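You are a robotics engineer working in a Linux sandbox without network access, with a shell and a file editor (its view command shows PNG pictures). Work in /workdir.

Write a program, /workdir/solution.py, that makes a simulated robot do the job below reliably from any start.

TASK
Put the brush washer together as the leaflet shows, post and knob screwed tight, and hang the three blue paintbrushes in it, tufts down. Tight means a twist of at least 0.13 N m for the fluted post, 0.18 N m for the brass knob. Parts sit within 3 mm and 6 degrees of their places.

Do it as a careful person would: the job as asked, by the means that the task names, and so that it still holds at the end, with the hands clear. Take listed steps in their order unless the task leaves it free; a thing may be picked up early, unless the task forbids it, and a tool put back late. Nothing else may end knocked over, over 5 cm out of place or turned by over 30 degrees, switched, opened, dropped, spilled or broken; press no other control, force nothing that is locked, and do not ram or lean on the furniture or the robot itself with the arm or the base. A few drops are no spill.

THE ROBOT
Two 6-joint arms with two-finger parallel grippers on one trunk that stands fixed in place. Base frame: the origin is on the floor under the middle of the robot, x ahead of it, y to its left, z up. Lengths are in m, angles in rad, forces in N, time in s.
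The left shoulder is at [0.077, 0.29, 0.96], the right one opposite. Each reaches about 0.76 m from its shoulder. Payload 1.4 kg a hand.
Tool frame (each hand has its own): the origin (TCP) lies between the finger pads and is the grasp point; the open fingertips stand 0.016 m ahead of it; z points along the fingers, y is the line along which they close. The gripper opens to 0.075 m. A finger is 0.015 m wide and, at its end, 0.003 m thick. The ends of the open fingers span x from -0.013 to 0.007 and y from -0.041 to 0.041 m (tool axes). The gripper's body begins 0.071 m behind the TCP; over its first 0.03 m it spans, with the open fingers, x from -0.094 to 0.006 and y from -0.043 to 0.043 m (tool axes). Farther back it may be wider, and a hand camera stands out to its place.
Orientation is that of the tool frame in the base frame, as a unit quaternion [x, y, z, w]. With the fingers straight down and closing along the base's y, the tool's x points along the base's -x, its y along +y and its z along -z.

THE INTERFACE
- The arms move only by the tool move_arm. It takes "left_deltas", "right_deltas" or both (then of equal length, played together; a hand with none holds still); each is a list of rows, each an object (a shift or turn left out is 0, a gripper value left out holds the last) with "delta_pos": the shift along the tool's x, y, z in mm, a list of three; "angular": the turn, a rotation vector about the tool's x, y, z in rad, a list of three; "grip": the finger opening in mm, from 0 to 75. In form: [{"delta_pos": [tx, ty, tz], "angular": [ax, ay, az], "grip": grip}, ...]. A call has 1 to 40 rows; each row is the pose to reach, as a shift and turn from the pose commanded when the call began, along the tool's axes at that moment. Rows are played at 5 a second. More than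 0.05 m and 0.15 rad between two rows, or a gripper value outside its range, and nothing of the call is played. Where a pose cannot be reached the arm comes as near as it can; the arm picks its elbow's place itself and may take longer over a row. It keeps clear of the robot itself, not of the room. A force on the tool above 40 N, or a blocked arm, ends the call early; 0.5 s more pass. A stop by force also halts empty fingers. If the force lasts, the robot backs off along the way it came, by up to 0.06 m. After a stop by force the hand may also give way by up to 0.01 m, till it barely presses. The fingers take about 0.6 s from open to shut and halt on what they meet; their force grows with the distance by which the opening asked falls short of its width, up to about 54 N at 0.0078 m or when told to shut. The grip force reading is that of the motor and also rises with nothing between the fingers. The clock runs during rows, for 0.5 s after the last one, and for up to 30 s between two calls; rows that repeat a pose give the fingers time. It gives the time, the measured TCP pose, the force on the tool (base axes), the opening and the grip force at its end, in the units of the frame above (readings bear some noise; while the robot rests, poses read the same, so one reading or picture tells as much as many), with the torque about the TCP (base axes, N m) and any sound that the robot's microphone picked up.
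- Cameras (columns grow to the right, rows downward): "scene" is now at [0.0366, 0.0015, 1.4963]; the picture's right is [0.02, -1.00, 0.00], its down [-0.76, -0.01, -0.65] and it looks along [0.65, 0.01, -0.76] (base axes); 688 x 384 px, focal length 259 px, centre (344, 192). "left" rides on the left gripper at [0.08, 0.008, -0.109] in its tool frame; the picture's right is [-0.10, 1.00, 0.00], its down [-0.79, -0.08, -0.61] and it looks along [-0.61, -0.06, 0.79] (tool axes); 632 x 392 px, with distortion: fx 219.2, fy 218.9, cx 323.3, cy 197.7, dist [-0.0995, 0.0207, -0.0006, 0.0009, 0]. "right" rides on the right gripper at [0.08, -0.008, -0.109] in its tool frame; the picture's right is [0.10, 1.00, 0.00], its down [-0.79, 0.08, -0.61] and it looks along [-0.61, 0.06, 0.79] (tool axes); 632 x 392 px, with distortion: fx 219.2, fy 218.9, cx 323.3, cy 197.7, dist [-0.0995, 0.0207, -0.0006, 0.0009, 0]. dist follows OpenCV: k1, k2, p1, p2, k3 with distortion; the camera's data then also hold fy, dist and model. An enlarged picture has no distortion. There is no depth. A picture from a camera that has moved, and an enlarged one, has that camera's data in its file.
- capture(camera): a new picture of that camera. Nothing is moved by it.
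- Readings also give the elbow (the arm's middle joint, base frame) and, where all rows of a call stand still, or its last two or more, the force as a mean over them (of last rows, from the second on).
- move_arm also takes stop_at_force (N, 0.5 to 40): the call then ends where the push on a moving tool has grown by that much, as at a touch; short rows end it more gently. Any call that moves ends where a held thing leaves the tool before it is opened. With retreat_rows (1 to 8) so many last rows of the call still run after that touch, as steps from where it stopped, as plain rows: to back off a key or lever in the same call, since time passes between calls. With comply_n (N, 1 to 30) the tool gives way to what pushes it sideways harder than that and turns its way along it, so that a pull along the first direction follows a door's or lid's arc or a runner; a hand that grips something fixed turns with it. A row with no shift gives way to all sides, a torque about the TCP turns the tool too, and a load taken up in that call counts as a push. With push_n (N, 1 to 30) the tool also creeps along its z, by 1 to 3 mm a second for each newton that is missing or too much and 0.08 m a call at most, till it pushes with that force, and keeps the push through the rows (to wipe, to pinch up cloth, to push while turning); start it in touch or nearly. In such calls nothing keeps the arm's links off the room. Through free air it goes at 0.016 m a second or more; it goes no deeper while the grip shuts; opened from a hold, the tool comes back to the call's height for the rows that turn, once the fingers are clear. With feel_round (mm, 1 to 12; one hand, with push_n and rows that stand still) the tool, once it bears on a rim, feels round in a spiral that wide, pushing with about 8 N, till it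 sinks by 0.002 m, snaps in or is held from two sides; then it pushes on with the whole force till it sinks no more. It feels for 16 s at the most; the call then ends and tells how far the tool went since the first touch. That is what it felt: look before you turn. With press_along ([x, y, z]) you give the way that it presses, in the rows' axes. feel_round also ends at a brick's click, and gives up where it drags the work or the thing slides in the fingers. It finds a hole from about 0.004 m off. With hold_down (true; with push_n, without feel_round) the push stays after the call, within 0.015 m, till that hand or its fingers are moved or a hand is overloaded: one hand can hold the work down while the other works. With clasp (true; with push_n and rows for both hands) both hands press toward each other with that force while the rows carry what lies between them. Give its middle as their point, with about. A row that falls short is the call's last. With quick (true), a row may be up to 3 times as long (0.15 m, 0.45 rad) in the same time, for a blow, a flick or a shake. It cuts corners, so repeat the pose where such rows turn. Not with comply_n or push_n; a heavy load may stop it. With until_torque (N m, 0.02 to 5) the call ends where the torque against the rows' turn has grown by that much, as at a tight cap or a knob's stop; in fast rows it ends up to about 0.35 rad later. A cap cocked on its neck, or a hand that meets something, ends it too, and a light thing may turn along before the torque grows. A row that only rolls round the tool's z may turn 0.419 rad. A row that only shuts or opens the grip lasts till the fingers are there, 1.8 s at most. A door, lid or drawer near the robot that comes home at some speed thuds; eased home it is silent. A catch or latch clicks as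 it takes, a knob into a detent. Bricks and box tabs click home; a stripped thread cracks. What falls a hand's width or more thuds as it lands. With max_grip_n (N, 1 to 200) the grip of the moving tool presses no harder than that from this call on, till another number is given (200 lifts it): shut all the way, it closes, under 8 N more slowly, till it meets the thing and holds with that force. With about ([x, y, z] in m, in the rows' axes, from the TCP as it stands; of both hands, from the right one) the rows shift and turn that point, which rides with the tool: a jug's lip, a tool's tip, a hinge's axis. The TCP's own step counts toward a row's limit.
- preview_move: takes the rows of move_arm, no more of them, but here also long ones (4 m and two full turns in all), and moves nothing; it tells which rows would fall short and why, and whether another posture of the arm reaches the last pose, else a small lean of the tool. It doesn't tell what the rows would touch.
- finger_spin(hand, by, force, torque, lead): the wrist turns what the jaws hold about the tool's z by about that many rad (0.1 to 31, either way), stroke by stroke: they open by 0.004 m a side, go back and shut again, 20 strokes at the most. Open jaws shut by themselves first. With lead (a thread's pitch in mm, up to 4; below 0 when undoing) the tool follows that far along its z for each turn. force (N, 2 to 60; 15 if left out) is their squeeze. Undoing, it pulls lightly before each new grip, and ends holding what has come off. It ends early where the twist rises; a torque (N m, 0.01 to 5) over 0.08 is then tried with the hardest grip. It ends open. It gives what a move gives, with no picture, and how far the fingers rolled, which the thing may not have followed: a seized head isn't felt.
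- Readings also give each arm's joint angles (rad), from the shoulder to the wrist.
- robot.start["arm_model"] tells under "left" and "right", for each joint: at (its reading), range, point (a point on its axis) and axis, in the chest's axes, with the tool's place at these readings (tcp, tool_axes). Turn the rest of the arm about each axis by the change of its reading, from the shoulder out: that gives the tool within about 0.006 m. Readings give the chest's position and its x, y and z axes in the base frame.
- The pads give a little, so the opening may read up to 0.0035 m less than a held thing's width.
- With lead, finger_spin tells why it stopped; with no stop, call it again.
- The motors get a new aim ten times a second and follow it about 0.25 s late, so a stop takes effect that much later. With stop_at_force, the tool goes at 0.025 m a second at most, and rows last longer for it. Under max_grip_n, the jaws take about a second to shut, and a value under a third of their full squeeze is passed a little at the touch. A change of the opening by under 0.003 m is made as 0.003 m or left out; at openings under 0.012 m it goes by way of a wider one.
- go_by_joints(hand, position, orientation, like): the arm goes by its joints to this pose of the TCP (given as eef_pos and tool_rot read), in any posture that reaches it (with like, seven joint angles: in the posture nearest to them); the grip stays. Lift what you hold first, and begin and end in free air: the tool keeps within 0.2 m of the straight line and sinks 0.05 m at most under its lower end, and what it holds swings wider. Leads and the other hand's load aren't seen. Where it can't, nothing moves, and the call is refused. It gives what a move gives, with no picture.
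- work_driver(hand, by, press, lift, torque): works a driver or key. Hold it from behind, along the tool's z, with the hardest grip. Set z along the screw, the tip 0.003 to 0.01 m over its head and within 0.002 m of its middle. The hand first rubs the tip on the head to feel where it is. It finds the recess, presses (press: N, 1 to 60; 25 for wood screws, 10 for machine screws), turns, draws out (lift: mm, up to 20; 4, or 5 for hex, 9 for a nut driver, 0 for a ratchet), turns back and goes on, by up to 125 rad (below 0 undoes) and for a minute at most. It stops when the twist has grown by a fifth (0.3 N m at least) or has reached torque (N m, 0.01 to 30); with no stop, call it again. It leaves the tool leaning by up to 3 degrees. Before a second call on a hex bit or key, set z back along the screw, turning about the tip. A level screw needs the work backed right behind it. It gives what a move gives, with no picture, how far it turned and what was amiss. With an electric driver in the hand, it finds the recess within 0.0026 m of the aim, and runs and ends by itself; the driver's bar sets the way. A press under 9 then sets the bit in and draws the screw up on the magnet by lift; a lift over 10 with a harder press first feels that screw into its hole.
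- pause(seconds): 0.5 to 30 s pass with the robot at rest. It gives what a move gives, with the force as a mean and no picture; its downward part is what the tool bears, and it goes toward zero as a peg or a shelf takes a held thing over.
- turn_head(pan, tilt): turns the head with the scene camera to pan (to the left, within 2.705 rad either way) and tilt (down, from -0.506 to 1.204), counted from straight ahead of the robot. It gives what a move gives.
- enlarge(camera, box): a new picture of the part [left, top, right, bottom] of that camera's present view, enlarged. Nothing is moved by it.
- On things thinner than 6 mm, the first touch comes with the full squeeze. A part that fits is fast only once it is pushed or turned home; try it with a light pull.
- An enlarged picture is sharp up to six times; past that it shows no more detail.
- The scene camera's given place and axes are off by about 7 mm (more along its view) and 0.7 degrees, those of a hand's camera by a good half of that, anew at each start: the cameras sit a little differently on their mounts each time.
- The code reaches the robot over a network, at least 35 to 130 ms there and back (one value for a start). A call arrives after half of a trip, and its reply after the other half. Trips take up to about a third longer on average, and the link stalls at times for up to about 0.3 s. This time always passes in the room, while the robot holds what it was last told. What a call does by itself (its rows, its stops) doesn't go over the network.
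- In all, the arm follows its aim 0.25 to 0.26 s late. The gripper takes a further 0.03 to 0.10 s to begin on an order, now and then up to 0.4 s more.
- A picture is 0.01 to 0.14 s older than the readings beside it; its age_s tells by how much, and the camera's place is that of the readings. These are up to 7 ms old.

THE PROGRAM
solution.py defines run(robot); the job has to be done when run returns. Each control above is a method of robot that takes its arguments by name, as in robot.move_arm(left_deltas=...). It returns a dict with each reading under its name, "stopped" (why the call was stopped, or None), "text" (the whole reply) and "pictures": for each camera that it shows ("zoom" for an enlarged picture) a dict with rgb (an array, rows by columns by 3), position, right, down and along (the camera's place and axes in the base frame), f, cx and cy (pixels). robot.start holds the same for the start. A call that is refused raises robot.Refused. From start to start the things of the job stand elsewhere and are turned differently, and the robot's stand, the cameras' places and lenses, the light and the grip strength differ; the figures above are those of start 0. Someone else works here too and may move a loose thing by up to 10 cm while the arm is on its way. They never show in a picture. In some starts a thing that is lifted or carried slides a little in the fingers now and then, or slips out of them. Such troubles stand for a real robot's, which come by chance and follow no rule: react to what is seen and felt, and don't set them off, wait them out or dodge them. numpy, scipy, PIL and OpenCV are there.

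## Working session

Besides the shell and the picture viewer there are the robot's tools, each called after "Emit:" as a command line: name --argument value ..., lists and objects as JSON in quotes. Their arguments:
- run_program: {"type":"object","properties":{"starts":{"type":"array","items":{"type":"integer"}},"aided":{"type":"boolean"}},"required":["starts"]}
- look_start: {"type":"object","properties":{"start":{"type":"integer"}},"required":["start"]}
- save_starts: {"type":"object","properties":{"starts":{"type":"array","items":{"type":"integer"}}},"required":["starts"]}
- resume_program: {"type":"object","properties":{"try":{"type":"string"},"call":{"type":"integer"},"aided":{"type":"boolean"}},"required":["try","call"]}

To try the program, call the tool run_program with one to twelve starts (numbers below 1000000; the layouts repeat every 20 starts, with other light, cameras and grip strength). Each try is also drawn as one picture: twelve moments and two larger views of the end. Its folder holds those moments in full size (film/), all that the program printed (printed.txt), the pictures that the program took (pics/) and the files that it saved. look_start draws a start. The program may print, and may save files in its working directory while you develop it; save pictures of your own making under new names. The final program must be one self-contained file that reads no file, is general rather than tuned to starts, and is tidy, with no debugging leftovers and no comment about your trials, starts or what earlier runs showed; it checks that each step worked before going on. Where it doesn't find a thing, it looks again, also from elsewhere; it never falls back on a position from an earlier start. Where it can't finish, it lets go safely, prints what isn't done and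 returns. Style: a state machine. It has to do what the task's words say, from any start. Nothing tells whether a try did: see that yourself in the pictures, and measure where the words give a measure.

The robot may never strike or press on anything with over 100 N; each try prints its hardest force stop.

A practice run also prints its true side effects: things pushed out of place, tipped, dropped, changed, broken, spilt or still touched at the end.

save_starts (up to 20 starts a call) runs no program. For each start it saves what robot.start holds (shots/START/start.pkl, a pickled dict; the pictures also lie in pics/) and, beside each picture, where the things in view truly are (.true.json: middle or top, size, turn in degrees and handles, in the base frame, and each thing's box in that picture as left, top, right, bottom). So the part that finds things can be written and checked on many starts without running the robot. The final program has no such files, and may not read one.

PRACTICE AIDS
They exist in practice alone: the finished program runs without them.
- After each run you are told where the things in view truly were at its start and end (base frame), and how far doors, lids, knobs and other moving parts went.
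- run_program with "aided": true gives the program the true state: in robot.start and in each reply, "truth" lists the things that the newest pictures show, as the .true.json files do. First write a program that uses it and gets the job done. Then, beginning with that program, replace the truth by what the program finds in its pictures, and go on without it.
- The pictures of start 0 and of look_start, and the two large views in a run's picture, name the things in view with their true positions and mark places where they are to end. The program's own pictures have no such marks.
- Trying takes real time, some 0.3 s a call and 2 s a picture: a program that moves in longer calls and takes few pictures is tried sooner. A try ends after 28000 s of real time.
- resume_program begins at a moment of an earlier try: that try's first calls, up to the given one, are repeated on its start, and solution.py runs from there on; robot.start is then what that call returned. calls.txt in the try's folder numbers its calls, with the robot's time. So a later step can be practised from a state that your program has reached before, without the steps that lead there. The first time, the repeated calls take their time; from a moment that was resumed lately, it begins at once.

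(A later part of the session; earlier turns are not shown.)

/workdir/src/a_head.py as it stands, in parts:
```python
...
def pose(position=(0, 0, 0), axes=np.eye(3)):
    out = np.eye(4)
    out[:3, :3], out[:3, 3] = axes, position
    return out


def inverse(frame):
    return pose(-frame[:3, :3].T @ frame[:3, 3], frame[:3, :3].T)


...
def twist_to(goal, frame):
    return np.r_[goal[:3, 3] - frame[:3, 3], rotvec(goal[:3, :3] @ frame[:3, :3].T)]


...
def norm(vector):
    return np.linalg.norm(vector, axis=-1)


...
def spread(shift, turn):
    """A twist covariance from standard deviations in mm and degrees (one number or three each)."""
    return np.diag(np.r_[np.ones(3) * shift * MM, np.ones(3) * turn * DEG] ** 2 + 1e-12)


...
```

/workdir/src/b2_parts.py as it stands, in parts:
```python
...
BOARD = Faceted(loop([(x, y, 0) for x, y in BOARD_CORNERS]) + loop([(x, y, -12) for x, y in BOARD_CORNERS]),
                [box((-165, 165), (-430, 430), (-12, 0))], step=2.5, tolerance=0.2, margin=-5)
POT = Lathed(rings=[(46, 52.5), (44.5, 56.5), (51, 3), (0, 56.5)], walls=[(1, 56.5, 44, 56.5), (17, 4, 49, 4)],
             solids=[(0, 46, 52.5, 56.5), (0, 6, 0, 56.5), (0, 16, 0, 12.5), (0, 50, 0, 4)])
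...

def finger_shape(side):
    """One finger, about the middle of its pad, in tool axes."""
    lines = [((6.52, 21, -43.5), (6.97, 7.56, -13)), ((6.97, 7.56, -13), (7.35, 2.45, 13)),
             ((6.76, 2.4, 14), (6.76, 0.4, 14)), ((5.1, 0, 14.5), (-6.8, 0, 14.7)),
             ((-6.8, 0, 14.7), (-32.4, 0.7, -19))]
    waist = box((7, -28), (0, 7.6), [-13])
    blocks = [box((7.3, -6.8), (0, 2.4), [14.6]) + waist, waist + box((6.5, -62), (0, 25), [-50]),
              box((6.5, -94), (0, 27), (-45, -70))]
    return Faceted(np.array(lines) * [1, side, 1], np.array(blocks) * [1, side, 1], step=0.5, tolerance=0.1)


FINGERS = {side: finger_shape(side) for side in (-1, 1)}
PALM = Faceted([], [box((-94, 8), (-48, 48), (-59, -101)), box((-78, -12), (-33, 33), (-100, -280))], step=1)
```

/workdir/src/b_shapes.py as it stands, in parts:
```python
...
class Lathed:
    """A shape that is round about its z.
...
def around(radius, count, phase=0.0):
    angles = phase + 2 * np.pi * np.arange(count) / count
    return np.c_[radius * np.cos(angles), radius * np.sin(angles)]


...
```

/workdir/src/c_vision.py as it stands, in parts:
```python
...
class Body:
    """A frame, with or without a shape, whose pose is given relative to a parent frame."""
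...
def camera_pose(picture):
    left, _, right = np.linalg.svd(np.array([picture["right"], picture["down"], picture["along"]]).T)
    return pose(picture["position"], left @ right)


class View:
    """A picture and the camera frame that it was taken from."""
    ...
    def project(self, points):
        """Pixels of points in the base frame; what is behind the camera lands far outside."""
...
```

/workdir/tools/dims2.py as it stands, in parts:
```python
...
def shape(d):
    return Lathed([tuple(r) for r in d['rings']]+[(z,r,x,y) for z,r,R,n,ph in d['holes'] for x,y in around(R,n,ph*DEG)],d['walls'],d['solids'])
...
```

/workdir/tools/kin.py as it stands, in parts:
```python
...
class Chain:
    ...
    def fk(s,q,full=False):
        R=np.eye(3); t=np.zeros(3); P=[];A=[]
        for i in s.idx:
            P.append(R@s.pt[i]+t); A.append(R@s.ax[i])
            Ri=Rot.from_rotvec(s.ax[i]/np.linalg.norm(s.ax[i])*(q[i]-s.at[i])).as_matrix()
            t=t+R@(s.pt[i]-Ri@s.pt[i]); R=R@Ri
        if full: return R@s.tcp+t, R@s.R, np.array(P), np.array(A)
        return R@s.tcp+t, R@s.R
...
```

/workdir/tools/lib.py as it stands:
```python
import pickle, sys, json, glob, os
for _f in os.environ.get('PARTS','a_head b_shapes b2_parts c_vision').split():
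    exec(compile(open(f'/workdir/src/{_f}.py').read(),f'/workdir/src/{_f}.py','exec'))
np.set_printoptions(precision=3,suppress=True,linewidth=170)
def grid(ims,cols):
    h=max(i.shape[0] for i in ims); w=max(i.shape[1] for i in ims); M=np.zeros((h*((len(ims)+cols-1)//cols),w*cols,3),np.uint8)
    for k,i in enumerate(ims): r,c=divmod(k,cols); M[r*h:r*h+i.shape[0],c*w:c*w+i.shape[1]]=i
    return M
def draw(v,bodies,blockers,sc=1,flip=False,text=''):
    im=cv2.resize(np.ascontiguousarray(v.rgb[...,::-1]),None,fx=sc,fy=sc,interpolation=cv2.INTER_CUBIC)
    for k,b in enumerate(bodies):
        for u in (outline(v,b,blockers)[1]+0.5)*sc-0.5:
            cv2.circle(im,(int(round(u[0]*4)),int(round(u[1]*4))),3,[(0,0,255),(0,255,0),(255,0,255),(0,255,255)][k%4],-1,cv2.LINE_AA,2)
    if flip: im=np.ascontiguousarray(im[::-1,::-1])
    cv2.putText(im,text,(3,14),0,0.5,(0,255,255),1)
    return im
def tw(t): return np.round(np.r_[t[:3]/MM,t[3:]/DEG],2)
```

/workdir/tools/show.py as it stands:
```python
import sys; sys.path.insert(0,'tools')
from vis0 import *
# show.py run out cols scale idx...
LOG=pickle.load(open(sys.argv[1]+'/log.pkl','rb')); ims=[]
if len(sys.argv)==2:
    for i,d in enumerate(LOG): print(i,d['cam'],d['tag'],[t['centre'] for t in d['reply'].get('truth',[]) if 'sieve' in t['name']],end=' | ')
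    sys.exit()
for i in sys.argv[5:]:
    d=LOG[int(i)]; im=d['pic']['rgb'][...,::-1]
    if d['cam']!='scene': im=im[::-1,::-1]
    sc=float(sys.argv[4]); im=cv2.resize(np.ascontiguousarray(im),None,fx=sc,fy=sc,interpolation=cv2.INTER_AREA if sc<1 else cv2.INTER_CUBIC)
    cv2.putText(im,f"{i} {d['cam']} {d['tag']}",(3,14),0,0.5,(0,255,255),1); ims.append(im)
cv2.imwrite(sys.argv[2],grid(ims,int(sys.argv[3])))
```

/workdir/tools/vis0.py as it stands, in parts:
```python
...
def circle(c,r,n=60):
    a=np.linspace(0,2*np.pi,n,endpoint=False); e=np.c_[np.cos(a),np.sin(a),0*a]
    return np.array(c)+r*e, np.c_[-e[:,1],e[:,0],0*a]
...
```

```bash
cd /workdir && cat > tools/fric.py <<'EOF'
import sys; sys.path.insert(0,'tools')
from kin import *
np.set_printoptions(precision=2,suppress=True,linewidth=190)
st=pickle.load(open('shots/4/start.pkl','rb')); ch=Chain(st['arm_model']['left'])
S=pickle.load(open('runs/005_start4/s.pkl','rb'))
last=None
def ik(p,R,q):
    q=np.array(q,float)
    for it in range(6):
        pp,RR,P,A=ch.fk(q,True); J=np.vstack([np.cross(A,pp-P).T,A.T])
        q[ch.idx]+=np.linalg.solve(J,np.r_[p-pp,Rot.from_matrix(R@RR.T).as_rotvec()])
    return q[ch.idx]
n=0;D=[]
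for s in S:
    if s['tag']=='prev':
        continue
    qc=ik(s['cp'],s['cR'],s['q']); qm=ik(s['p'],s['R'],s['q']); n+=1
    D.append((s['tag'],qc,qm,s['q'][ch.idx]))
    if s['tag'] in ('m','p','J') and n<112:
        if last is not None and 12<n<50: print(s['tag'],'dcmd',np.round((qc-last[0])*1e3).astype(int),'dq',np.round((s['q'][ch.idx]-last[1])*1e3).astype(int),'lag',np.round((qc-s['q'][ch.idx])*1e3,0).astype(int),np.round((s['cp']-s['p'])*1e3,1),s['F'])
    else: print(s['tag'],s['cp']*1e3,s['p']*1e3,s['F'],s['M'])
    last=qc,s['q'][ch.idx]
import matplotlib
EOF
python3 tools/fric.py; python3 - <<'EOF'
import pickle
S=pickle.load(open('/workdir/runs/005_start4/s.pkl','rb'))
for s in S:
    if s['tag']=='prev' and s['x'] in (0.22,0.2,0.18,0.16): print(s['x'],s['z'],s['text'][:170].replace('\n',' '))
EOF
python3 tools/show.py runs/005_start4 v/a.png 2 1 0 1 2 3
```

```text
m dcmd [ 67 -78 111 -31  84   5] dq [ 65 -82 117 -34  75   0] lag [ 3 -1 -5 -1  4  3] [ 0.9 -1.5  2. ] [-0.1 -1.8  0.2]
m dcmd [  20   45 -143  118  -59   46] dq [  21   35 -146  115  -51   48] lag [ 3  8 -2  3 -4  1] [-1.3 -0.8 -2.5] [-1.5  1.2 -0.7]
p dcmd [0 0 0 0 0 0] dq [ 0  0  0 -2  0 -1] lag [ 3  8 -2  5 -4  2] [-1.6 -0.9 -2.6] [-0.1  1.  -0.2]
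m dcmd [-74 -11  22 -51 -53 -30] dq [-70   0   8 -35 -49 -25] lag [ -2  -3  12 -12  -8  -3] [-0.6 -0.1 -2.4] [ 0.1  0.1 -0.2]
m dcmd [  31   54 -142   83   48   31] dq [  24   42 -124   70   35   23] lag [ 5  9 -6  1  6  5] [-0.1 -2.1 -2.2] [-3.3  1.3 -1.1]
m dcmd [ -28  -58  131  -49   -5 -102] dq [-22 -33 112 -35   0 -94] lag [ -1 -16  13 -13   1  -3] [0.7 0.2 2.7] [1.1 0.2 1. ]
m dcmd [ 51 -43  76  -5  91 137] dq [ 47 -56  91 -19  87 127] lag [ 3 -3 -1  1  5  7] [-0.2 -1.   1.5] [ 2.4 -1.1  0.1]
m dcmd [-15 -21  38 -20  -9  -1] dq [ -9 -21  42 -23  -3   5] lag [-3 -3 -5  4 -1  1] [0.8 0.6 2. ] [ 0.4 -0.7  0.1]
p dcmd [0 0 0 0 0 0] dq [0 0 0 0 0 0] lag [-3 -3 -5  4 -1  1] [0.8 0.5 2.1] [ 1.2 -0.4 -0.2]
m dcmd [ -4   5  13 -22 -16  11] dq [ -5   0   5 -14  -9   9] lag [-2  3  3 -4 -8  3] [-0.5 -0.8 -1.5] [ 0.4 -0.3  0.6]
m dcmd [ 6 -9  0 -6 -5 15] dq [ 3 -2  2 -7 -7 12] lag [ 1 -4  1 -3 -6  5] [-0.6 -1.4  1.6] [ 0.6 -0.3  0.7]
m dcmd [ 10 -33  59 -25   4  12] dq [  6 -33  61 -28   0   7] lag [ 5 -4 -1  0 -2 10] [-0.8 -2.7  1.8] [ 0.8 -0.6  0.6]
m dcmd [  2  28 -65  51   4  16] dq [  3  12 -54  44   2  20] lag [  4  12 -12   6   0   6] [ 0.1 -2.2 -1.6] [-0.5  0.8 -0.8]
m dcmd [-16  -9  12 -15 -18 -23] dq [-10   0   7 -12 -16 -14] lag [-2  3 -7  3 -1 -3] [ 0.8 -0.3  0.6] [ 0.3 -0.2  0.3]
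p dcmd [0 0 0 0 0 0] dq [0 0 0 0 0 0] lag [-2  3 -7  3 -1 -3] [ 0.8 -0.5  0.8] [ 0.8 -0.3  0.4]
m dcmd [  4 -38  66 -45  -2   8] dq [  3 -21  45 -25   0   1] lag [ -1 -14  13 -17  -3   4] [ 0.2 -1.   2. ] [ 0.9 -1.1  0.5]
m dcmd [-13  14 -20  27   1   1] dq [-10  -1  -2  11  -2   0] lag [-4  1 -5  0  0  5] [ 1.5 -0.   0.9] [-1.3  0.1 -1.4]
m dcmd [  3 -37  48  -5   3   8] dq [  0 -30  48  -9   0   6] lag [ 0 -6 -4  4  3  6] [0.4 0.2 3.3] [ 0.6  0.2 -0.1]
m dcmd [  3   3  26 -37   7  15] dq [  1   0  19 -33   9  13] lag [ 1 -3  3  0  1  8] [-0.6  0.1  0.3] [-0.9 -0.4  0.9]
m dcmd [ -1  -6  22 -20  -8 -17] dq [  0  -7  31 -25  -5  -8] lag [ 1 -2 -6  4 -2 -1] [ 0.  -0.7  2.3] [-0.3  1.5 -0.2]
p dcmd [0 0 0 0 0 0] dq [0 0 0 0 0 0] lag [ 1 -2 -6  4 -2 -1] [ 0.3 -0.7  2.1] [-0.1  0.3 -0.8]
m dcmd [-13  -2  23 -31 -30 -11] dq [-12   0  16 -26 -31 -12] lag [ 0 -5  1 -1 -1  0] [ 0.  -0.1  1.2] [ 0.4 -0.4  0.8]
m dcmd [  5  -9 -17  26  -4 -12] dq [  2  -5  -7  19  -6 -11] lag [ 3 -8 -9  6  1 -1] [ 0.8 -1.4  5. ] [-0.9 -0.3 -0.2]
m dcmd [-19  21 -47  36  -8 -13] dq [-14   3 -47  32  -7 -12] lag [-2 10 -9 10  0 -3] [ 0.4  1.3 -1.5] [ 0.1  0.3 -0.1]
m dcmd [  8   0  23 -36  23   0] dq [  3   0  12 -23  18   0] lag [ 3 10  2 -3  5 -2] [-0.2  0.3 -3.9] [0.5 0.1 1.4]
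m dcmd [ 4  0 -3  1  2  6] dq [2 7 0 0 0 0] lag [ 4  2 -1 -2  7  4] [ 0.2 -1.  -0.9] [ 0.  -0.6  0.6]
p dcmd [0 0 0 0 0 0] dq [0 0 0 0 0 0] lag [ 4  2 -1 -2  7  4] [ 0.2 -0.9 -0.9] [-1.2 -0.1  0.7]
m dcmd [ -2 -15  20 -13   1  -8] dq [  4  -7  19 -10   9  -5] lag [-2 -6  0 -5 -1  0] [ 1.1 -0.5  2.2] [-0.4 -0.3  0.5]
m dcmd [ 2  5 -5  0  9 -3] dq [-4  2 -2 -4  8  0] lag [ 4 -3 -3 -2  0 -2] [ 0.9 -2.2  1.9] [-2.  -0.1 -0.7]
m dcmd [  0 -11  20 -17   2   3] dq [  4 -10  16 -19   0   0] lag [ 0 -3  0  1  2  0] [ 0.1 -0.2  1.2] [ 0.5 -0.2 -0.4]
m dcmd [-2  1 -2 -4 -3  5] dq [-4 -2  2 -2  0  5] lag [ 2 -1 -3 -1  0  0] [ 0.3 -1.3  1.2] [ 1.7 -1.   0.6]
m dcmd [-7 -5 12 -6  2 -5] dq [-3 -4  9 -3  0 -4] lag [-1 -2  0 -4  1  0] [ 1.2 -0.5  1. ] [-0.8  0.4  0.5]
p dcmd [0 0 0 0 0 0] dq [0 0 0 0 0 0] lag [-1 -2  0 -4  1  0] [ 1.1 -0.5  0.9] [-0.6  0.6  0.2]
m dcmd [ 7  9 -8  6 11 -5] dq [ 5  2 -2 -2  9  0] lag [ 1  5 -6  3  3 -5] [ 1.  -0.4 -0.2] [ 0.1  0.2 -0.2]
m dcmd [ 0  2  0  5  3 -1] dq [ 0  0  2  0  2 -5] lag [ 1  7 -8  9  4 -1] [-0.1  0.1 -0.8] [0.5 0.7 0.3]
m dcmd [ 0  3  0 -2 -7  9] dq [ 0  5 -7  7 -2  2] lag [ 1  5 -1  0 -1  7] [-0.3 -1.3 -1.5] [-0.3  0.4  0.1]
m dcmd [  8 -14  31 -31   5   2] dq [  9  -1  24 -23   3   7] lag [ 1 -8  6 -8  1  2] [ 0.6 -0.5  1.4] [-0.5 -0.5  0.6]
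above [280.   5. 780.] [281.4   3.1 781.6] [-0.3  0.5  0. ] [ 0.02  0.01 -0.01]
press [280.   5. 777.] [281.3   3.3 778.4] [-0.1 -0.2  1. ] [ 0.01 -0.03 -0.02]
press [280.   5. 774.] [281.2   3.2 778.2] [-0.9 -0.3  2.6] [ 0.01 -0.08  0.02]
press [280.   5. 771.] [280.9   3.  778. ] [-0.7  0.6  2.7] [-0.01 -0.08  0.  ]
press [280.   5. 768.] [280.5   3.  777.5] [-0.7  0.2  5.8] [-0.03 -0.13  0.  ]
press [280.   5. 765.] [278.1   3.6 774.3] [-1.7  0.8  6.2] [-0.08 -0.2  -0.01]
press [280.   5. 762.] [277.9   3.5 773.9] [-1.9  1.1  6.4] [-0.12 -0.25  0.  ]
press [280.   5. 759.] [277.7   3.9 773.9] [-3.1  0.9  8.7] [-0.1  -0.26  0.02]
press [280.   5. 756.] [277.4   3.6 773. ] [-2.9  1.   8.7] [-0.15 -0.31  0.  ]
press [280.   5. 753.] [276.    2.7 771.1] [-3.4  0.1  8.3] [-0.02 -0.31 -0.07]
press [280.   5. 750.] [273.1  -0.1 766.8] [-3.3  0.1  8.4] [-0.09 -0.32 -0.04]
press [280.   5. 747.] [272.5  -1.5 765.3] [-4.1  0.1 10.7] [-0.14 -0.46 -0.01]
press [280.   5. 744.] [272.4  -1.5 765. ] [-4.   0.5 11.8] [-0.13 -0.48 -0.04]
press [280.   5. 741.] [271.   -2.7 762.9] [-5.3  1.4 13.1] [-0.18 -0.61 -0.03]
press [280.   5. 738.] [270.9  -2.7 762.5] [-6.   0.4 14.8] [-0.2  -0.63 -0.03]
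up [280.   5. 780.] [272.9   4.9 774.7] [ 0.5 -0.5 -1.4] [ 0.   -0.01  0.02]
stop [280.   5. 740.] [276.6   3.6 774.1] [-0.6 -0.5  0.9] [0.   0.03 0.  ]
p [276.6   3.6 774.1] [276.6   3.7 774. ] [-0.1 -0.4  0.6] [0.01 0.01 0.01]
zero [276.6   3.6 774.1] [276.6   3.7 774. ] [0.3 0.2 0.3] [-0.02  0.02 -0.01]
up [276.6   3.6 780. ] [275.4   5.4 776.1] [ 0.4 -0.5 -0.5] [-0.02  0.03  0.03]
beside [280.   5. 785.] [280.    2.4 787.9] [-0.4  0.9  1.1] [ 0.02 -0.01  0.  ]
push [284.   5. 785.] [282.8   4.1 786.1] [-0.1  0.2  0.7] [0.03 0.   0.03]
push [288.   5. 785.] [287.4   3.2 787.1] [-0.7 -0.2 -0.3] [ 0.   -0.01 -0.01]
push [292.   5. 785.] [289.    3.1 787.7] [-0.9  0.6 -0.7] [ 0.01 -0.06  0.01]
push [296.   5. 785.] [289.4   3.5 787.7] [-1.7 -0.4  0.8] [ 0.01 -0.09 -0.02]
push [300.   5. 785.] [289.6   3.9 787.6] [-3.1 -0.7  1.9] [ 0.   -0.08 -0.05]
push [304.   5. 785.] [291.4   4.6 788.2] [-3.4 -0.1  2.2] [-0.01 -0.07  0.  ]
push [308.   5. 785.] [294.    5.4 788.7] [-3.8  1.   2.3] [-0.01 -0.06 -0.01]
push [312.   5. 785.] [296.6   5.5 789.2] [-3.4 -0.2  2.2] [ 0.   -0.04 -0.01]
push [316.   5. 785.] [300.7   5.8 790. ] [-3.1  0.5  2.1] [ 0.01 -0.03 -0.02]
push [320.   5. 785.] [304.8   6.  790.1] [-3.1  0.9  2.6] [-0.02 -0.08 -0.02]
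push [324.   5. 785.] [307.1   6.1 790.5] [-3.7 -0.5  3.7] [ 0.03 -0.04 -0.03]
push [328.   5. 785.] [310.1   6.5 790.8] [-3.2 -0.5  3.1] [ 0.01 -0.06  0.02]
push [332.   5. 785.] [314.1   6.3 791.3] [-3.6 -0.3  3.7] [ 0.02 -0.05  0.  ]
push [336.   5. 785.] [319.8   6.1 791.7] [-3.  -0.7  3. ] [-0.02 -0.04  0.06]
0.22 0.76 left hand would fall short: row 2 (row 2: the arm would meet the robot's body; short by 0.007 m and 0.0 rad; no clear posture reaches the last pose from here; it does wit
0.2 0.76 left hand would fall short: row 2 (row 2: the arm would meet the robot's body; short by 0.027 m and 0.0 rad; no clear posture reaches the last pose from here; it does wit
0.18 0.76 left hand would fall short: row 2 (row 2: the arm would meet the robot's body; short by 0.047 m and 0.0 rad; no clear posture reaches the last pose from here)
0.16 0.76 left hand would fall short: row 2 (row 2: the arm would meet the robot's body; short by 0.068 m and 0.0 rad; no clear posture reaches the last pose from here)
0.22 0.8 left hand would fall short: row 2 (row 2: the arm would meet the robot's body; short by 0.007 m and 0.0 rad; no clear posture reaches the last pose from here; it does wit
0.2 0.8 left hand would fall short: row 2 (row 2: the arm would meet the robot's body; short by 0.027 m and 0.0 rad; no clear posture reaches the last pose from here)
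0.18 0.8 left hand would fall short: row 2 (row 2: the arm would meet the robot's body; short by 0.047 m and 0.0 rad; no clear posture reaches the last pose from here)
0.16 0.8 left hand would fall short: row 2 (row 2: the arm would meet the robot's body; short by 0.068 m and 0.0 rad; no clear posture reaches the last pose from here)
0.22 0.86 every row is in reach
0.2 0.86 left hand would fall short: row 2 (row 2: the arm would meet the robot's body; short by 0.008 m and 0.0 rad; no clear posture reaches the last pose from here; it does wit
0.18 0.86 left hand would fall short: row 2 (row 2: the arm would meet the robot's body; short by 0.027 m and 0.0 rad; no clear posture reaches the last pose from here; it does wit
0.16 0.86 left hand would fall short: row 2 (row 2: the arm would meet the robot's body; short by 0.047 m and 0.0 rad; no clear posture reaches the last pose from here; it does wit
0.22 0.89 every row is in reach
0.2 0.89 every row is in reach
0.18 0.89 every row is in reach
0.16 0.89 every row is in reach
0.22 0.905 every row is in reach
0.2 0.905 every row is in reach
0.18 0.905 every row is in reach
0.16 0.905 every row is in reach
0.22 0.92 every row is in reach
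0.2 0.92 every row is in reach
0.18 0.92 every row is in reach
0.16 0.92 every row is in reachTraceback (most recent call last):
  File "/workdir/tools/fric.py", line 23, in <module>
    import matplotlib
ModuleNotFoundError: No module named 'matplotlib'
```

View /workdir/v/a.png

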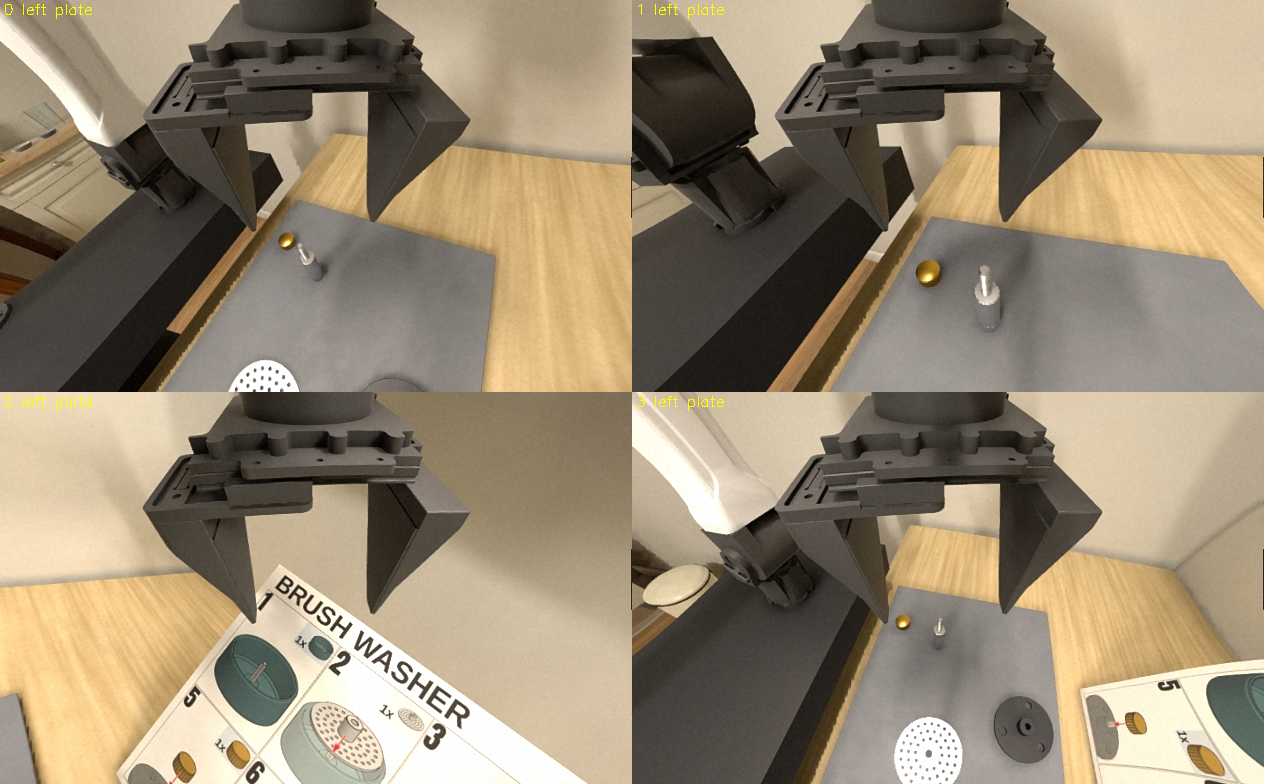

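```bash
cd /workdir && python3 - <<'EOF'
import re
s=open('src/b2_parts.py').read()
i=s.index('POT = '); j=s.index('\n\ndef finger_shape')
new='''POT = Lathed(rings=[(46.2, 53.9), (46.2, 56.55), (51.2, 3), (18.2, 12), (12.3, 52.5), (1.8, 57.6)],
             walls=[(2, 58.05, 43, 58.05), (19, 4, 49, 4)],
             solids=[(0, 44, 54, 57.7), (44, 45.6, 54.2, 56.4), (0, 9, 0, 57), (0, 17.7, 0, 11.8), (0, 50, 0, 3.9)])
SIEVE = Lathed(rings=[(3.1, 47.8), (23, 10.3), (23, 4.35)], walls=[(4, 11, 21, 11)],
               solids=[(0.3, 2.8, 0, 47.7), (0, 22.6, 4.5, 10.8)])
POST = Lathed(rings=[(59.4, 9.65), (91.1, 2.9), (13.3, 10), (0.3, 9.8)],
              walls=[(1, 10, 12, 10), (14, 9.92, 59, 9.92), (62, 3.9, 89, 3.9)],
              solids=[(0, 59.5, 0, 9.6), (0, 90, 0, 3.8)])
HOLES = around(34.05, 3)
DISC = Lathed(rings=[(6, 46), (0.7, 46), (21.1, 11.45), (21, 4.4)] + [(6.1, 5.63, x, y) for x, y in HOLES],
              walls=[(7, 11.8, 20, 11.8)], solids=[(0.3, 5.7, 0, 45.8), (0, 20.7, 4.6, 11.5)])
KNOB = Lathed(rings=[(0.8, 13.65), (14, 13.5)], walls=[(1, 13.9, 12, 13.9)], solids=[(0, 13.8, 0, 13.4), (0, 16, 0, 8)])
BRUSH = Lathed(rings=[(23.9, 3.1), (52.2, 4), (66.1, 7.4), (103.1, 5.25)],
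               walls=[(1, 0.8, 10, 2.9), (10, 2.9, 18, 3.95), (25, 2.95, 51, 4.05), (53, 4.1, 65, 4.3),
                      (67, 7.97, 98, 7.97), (99.5, 7.25, 103.5, 5.25), (105, 5.03, 169, 2.54)],
               solids=[(0, 10, 0, 1), (10, 52, 0, 3), (52, 66, 0, 4.1), (66.3, 99, 0, 7.8), (99, 130, 0, 4),
                       (130, 171, 0, 2.4)])
'''
open('src/b2_parts.py','w').write(s[:i]+new+s[j:])
EOF
cat > tools/slab.py <<'EOF'
exec(open('tools/lib.py').read())
LOG=pickle.load(open('runs/005_start4/log.pkl','rb'))
mk=lambda x,y,s,yaw=0: Body(pose([x,y,0.742],rot(Z*yaw*DEG)),s)
B=[mk(.34,.005,BOARD),mk(.37,.005,POT),mk(.31,.147,SIEVE),mk(.445,.205,DISC,198),mk(.29,.315,POST),mk(.215,.343,KNOB)]
ims=[]
for i in (0,1,3,4):
    d=LOG[i]; a=d['left']; tool=Body(pose(a['p'],a['R']),PALM); c=Body(inverse(tool.local)@camera_pose(d['pic']),parent=tool)
    F=[Body(pose([0,k*a['open']/2,0]),FINGERS[k],tool) for k in (-1,1)]; v=View(d['pic'],c)
    Fit([v],F,{c:spread(4,0.3)},F); t0=tool.local; f=Fit([v],B,{tool:spread(10,2.5)},B+F+[tool],rounds=(1,0.6,0.3,0.1,0)); print(tw(twist_to(tool.local,t0)),np.round(list(f.support.values()),2))
    im=draw(v,B+F,B+F+[tool])
    for x,z,col in ((0.17,0.86,(0,255,0)),(0.17,0.80,(0,255,0)),(0.19,0.89,(0,0,255)),(0.16,0.85,(255,0,0)),(0.16,0.79,(255,0,0))):
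        for u in v.project(np.array([[x,y,z] for y in np.arange(-0.3,0.5,0.02)])): cv2.circle(im,(int(u[0]),int(u[1])),1,col,-1)
    ims.append(np.ascontiguousarray(im[::-1,::-1]))
cv2.imwrite('v/a.png',grid(ims,2))
EOF
python3 tools/slab.py
```

```text
[ 0.41 -0.67  0.26 -1.29  3.03 -0.09] [0.98 0.   1.   0.94 0.67 1.  ]
[ 0.37 -3.24  0.2  -1.23  2.92 -0.19] [1.   0.   0.   0.   0.62 0.86]
[-1.15  1.87 -5.18  0.49  3.7  -0.69] [1.   0.   0.75 0.92 0.58 0.92]
[ 6.4  13.43 -5.43  2.84  3.07 -0.68] [0.96 0.11 0.94 0.95 0.   0.  ]
```

View /workdir/v/a.png

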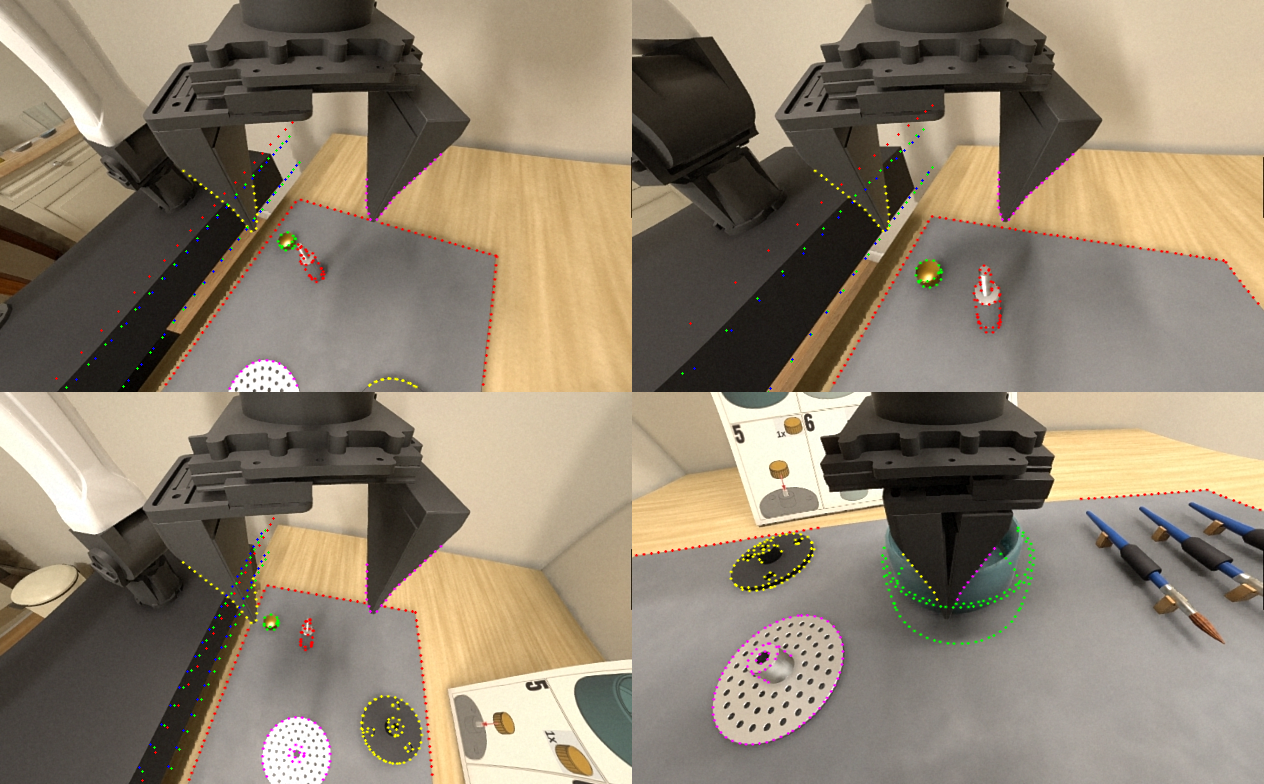

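```bash
cd /workdir && df -h . | tail -1; ls runs/005_start4/pics; head -c 600 runs/005_start4/calls.txt; python3 - <<'EOF'
import pickle,cv2,numpy as np,glob
L=pickle.load(open('runs/005_start4/log.pkl','rb'))
for f in sorted(glob.glob('runs/005_start4/pics/*left.png')):
    print(f,[float(np.abs(cv2.imread(f)[...,::-1].astype(int)-d['pic']['rgb']).mean().round(2)) for d in L])
print({k:v for k,v in L[0]['pic'].items() if k!='rgb'}); print({k:v for k,v in L[0]['reply'].items()})
EOF
du -sh runs/*
```

```text
/dev/vda        252G  1.6G   80G   2% /
000_left.json
000_left.png
000_right.json
000_right.png
000_scene.json
000_scene.png
166_left.json
166_left.png
170_left.json
170_left.png
173_left.json
173_left.png
177_left.json
177_left.png
219_left.json
219_left.png
1 3.6 s move_arm
2 4.6 s go_by_joints
3 5.4 s move_arm
4 8.0 s pause
5 9.2 s move_arm
6 10.2 s move_arm
7 11.2 s move_arm
8 12.1 s move_arm
9 13.1 s move_arm
10 15.7 s pause
11 16.5 s move_arm
12 17.6 s move_arm
13 18.6 s move_arm
14 19.6 s move_arm
15 20.4 s move_arm
16 23.0 s pause
17 24.0 s move_arm
18 24.8 s move_arm
19 25.9 s move_arm
20 26.9 s move_arm
21 27.9 s move_arm
22 30.5 s pause
23 31.3 s move_arm
24 32.3 s move_arm
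25 33.1 s move_arm
26 34.1 s move_arm
27 34.9 s move_arm
28 37.5 s pause
29 38.5 s move_arm
30 39.3 s move_arm
31 40.3 s move_arm
32 41.1 s move_arm
33 42.1 s move_arruns/005_start4/pics/000_left.png [48.54, 52.43, 54.59, 52.73, 44.1]
runs/005_start4/pics/166_left.png [0.0, 29.12, 61.5, 31.58, 55.57]
runs/005_start4/pics/170_left.png [29.12, 0.0, 73.53, 38.51, 60.18]
runs/005_start4/pics/173_left.png [61.5, 73.53, 0.0, 60.69, 61.36]
runs/005_start4/pics/177_left.png [31.58, 38.51, 60.69, 0.0, 56.57]
runs/005_start4/pics/219_left.png [55.57, 60.18, 61.36, 56.57, 0.0]
{'position': array([0.4174, 0.2358, 1.0524]), 'right': array([-0.8393, -0.5007,  0.212 ]), 'down': array([-0.2544,  0.7061,  0.6607]), 'along': array([-0.4805,  0.5006, -0.72  ]), 'f': 219.2, 'cx': 323.3, 'cy': 197.7, 'fy': 218.9, 'dist': array([-0.0995,  0.0207, -0.0006,  0.0009,  0.    ]), 'model': 'radial', 'age_s': 0.095}
{'stopped': None, 'text': 'taken', 'taken': '', 'truth': [{'name': 'washer sieve', 'centre': [0.31, 0.147, 0.753], 'size': [0.094, 0.094, 0.023], 'yaw': -144.0, 'tilt': 0, 'foot_top_z': [0.742, 0.765]}, {'name': 'brush holder disc', 'centre': [0.445, 0.205, 0.752], 'size': [0.089, 0.089, 0.021], 'yaw': 168.0, 'tilt': 0, 'foot_top_z': [0.742, 0.763]}, {'name': 'blue paintbrush', 'centre': [0.359, -0.165, 0.758], 'size': [0.016, 0.016, 0.171], 'yaw': -90.0, 'tilt': 90, 'foot_top_z': [0.75, 0.766]}, {'name': 'blue paintbrush', 'centre': [0.359, -0.24, 0.758], 'size': [0.016, 0.016, 0.171], 'yaw': -90.0, 'tilt': 90, 'foot_top_z': [0.75, 0.766]}, {'name': 'blue paintbrush', 'centre': [0.359, -0.315, 0.758], 'size': [0.016, 0.016, 0.171], 'yaw': -90.0, 'tilt': 90, 'foot_top_z': [0.75, 0.766]}, {'name': 'fluted post', 'centre': [0.29, 0.315, 0.787], 'size': [0.02, 0.02, 0.091], 'yaw': -90.0, 'tilt':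 0, 'foot_top_z': [0.742, 0.833]}, {'name': 'brass knob', 'centre': [0.215, 0.343, 0.75], 'size': [0.028, 0.028, 0.016], 'yaw': 67.0, 'tilt': 0, 'foot_top_z': [0.742, 0.758]}, {'name': 'washer pot', 'centre': [0.37, 0.005, 0.767], 'size': [0.117, 0.117, 0.051], 'yaw': -90.0, 'tilt': 0, 'foot_top_z': [0.742, 0.793]}, {'name': 'brush washer board', 'centre': [0.34, 0.005, 0.744], 'size': [0.86, 0.33, 0.028], 'yaw': -90.0, 'tilt': 0, 'foot_top_z': [0.73, 0.758]}, {'name': 'brush washer leaflet', 'centre': [0.656, 0.077, 0.863], 'size': [0.42, 0.193, 0.265], 'yaw': -88.0, 'tilt': 0, 'foot_top_z': [0.73, 0.995]}]}
6.9M	runs/002_start0
49M	runs/003_start7
83M	runs/004_start2
11M	runs/005_start4
```

```bash
cd /workdir && python3 - <<'EOF'
import pickle,cv2,numpy as np,glob
for run in ('003_start7','004_start2'):
  L=pickle.load(open(f'runs/{run}/log.pkl','rb')); full={}
  for i,d in enumerate(L):
    p=d['pic']
    if 'box' not in d: full[d['cam']]=p; continue
    if d['cam']=='scene' and i>2: continue
    f=full[d['cam']]; H,W=p['rgb'].shape[:2]
    c=np.array([[0,0],[W,H],[W/2,H/2]]); n=(c-[p['cx'],p['cy']])/p['f']; und=n*f['f']+[f['cx'],f['cy']]
    r2=(n**2).sum(1,keepdims=True); dis=n*(1-0.0995*r2+0.0207*r2*r2)*f['f']+[f['cx'],f['cy']]
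    print(d['cam'],d['box'],(W,H),round(p['f']/f['f'],2),np.round(und[:2].ravel(),1),np.round(dis[:2].ravel(),1),np.round(np.linalg.norm(p['along']-f['along']),4))
EOF
```

```text
scene [279, 143, 394, 207] (688, 384) 5.98 [279.  142.9 394.  207.1] [279.4 143.2 393.9 207.1] 0.0
scene [195, 172, 310, 236] (688, 384) 5.98 [195.  171.9 310.  236.1] [198.3 172.4 310.1 236. ] 0.0
left [231, 136, 414, 249] (632, 389) 3.35 [228.1 134.4 416.5 250.3] [230.6 136.  414.4 249.1] 0.0
left [231, 136, 414, 249] (632, 389) 3.35 [228.1 134.4 416.5 250.3] [230.6 136.  414.4 249.1] 0.0
left [231, 136, 414, 249] (632, 389) 3.35 [228.1 134.4 416.5 250.3] [230.6 136.  414.4 249.1] 0.0
left [231, 136, 414, 249] (632, 389) 3.35 [228.1 134.4 416.5 250.3] [230.6 136.  414.4 249.1] 0.0001
left [231, 136, 414, 249] (632, 389) 3.35 [228.1 134.4 416.5 250.3] [230.6 136.  414.4 249.1] 0.0
left [231, 136, 414, 249] (632, 389) 3.35 [228.1 134.4 416.5 250.3] [230.6 136.  414.4 249.1] 0.0
right [216, 148, 415, 272] (632, 389) 3.03 [210.5 146.5 419.  274.9] [213.8 148.  416.2 272.6] 0.0002
right [266, 143, 371, 208] (632, 389) 5.91 [264.9 142.2 371.8 208. ] [265.7 143.  371.6 208. ] 0.0003
right [264, 36, 376, 105] (632, 389) 5.03 [256.7  25.8 382.4 103.2] [260.7  36.1 381.  105.5] 0.0003
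right [214, 149, 414, 273] (632, 389) 3.03 [208.8 147.5 417.5 276. ] [212.2 149.1 414.7 273.7] 0.0
right [264, 143, 369, 209] (632, 389) 5.82 [262.  142.2 370.6 209.1] [262.9 143.  370.4 209. ] 0.0
scene [285, 151, 400, 215] (688, 384) 5.98 [285.  150.9 400.  215.1] [285.5 151.3 399.7 215. ] 0.0001
scene [315, 188, 429, 252] (688, 384) 6.0 [314.7 188.  429.3 252. ] [314.7 188.  427.9 251. ] 0.0001
left [201, 108, 449, 262] (632, 389) 2.41 [194.  103.6 455.9 264.7] [200.1 108.  450.4 262. ] 0.0
left [269, 136, 375, 202] (632, 389) 5.81 [267.6 135.1 376.3 202. ] [268.3 136.  376.  202. ] 0.0
left [247, 115, 403, 212] (632, 389) 3.91 [244.2 112.7 405.8 212.2] [246.3 115.  404.6 212. ] 0.0001
left [224, 92, 423, 215] (632, 389) 3.04 [219.3  87.2 427.5 215.3] [223.8  92.  425.2 214.9] 0.0001
left [215, 71, 432, 205] (632, 389) 2.75 [208.2  63.5 438.3 205.1] [214.7  71.  435.3 204.9] 0.0004
left [210, 56, 430, 192] (632, 389) 2.67 [200.9  46.  437.8 191.9] [209.   56.  434.9 192. ] 0.0
left [225, 48, 420, 169] (632, 389) 2.97 [215.7  37.8 428.7 168.8] [222.7  48.1 426.2 169.5] 0.0
left [246, 116, 402, 213] (632, 389) 3.91 [243.2 113.8 404.7 213.2] [245.3 116.  403.6 213. ] 0.0
right [198, 88, 448, 243] (632, 389) 2.38 [190.   81.5 455.4 244.8] [197.5  88.  450.5 243.1] 0.0
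right [123, 30, 523, 278] (632, 389) 1.4 [ 96.8   8.8 547.3 286.1] [122.3  30.  527.2 278.1] 0.0001
right [174, 0, 487, 194] (632, 389) 1.79 [154.5 -23.6 507.8 193.8] [172.5  -0.  496.7 194.1] 0.0
```

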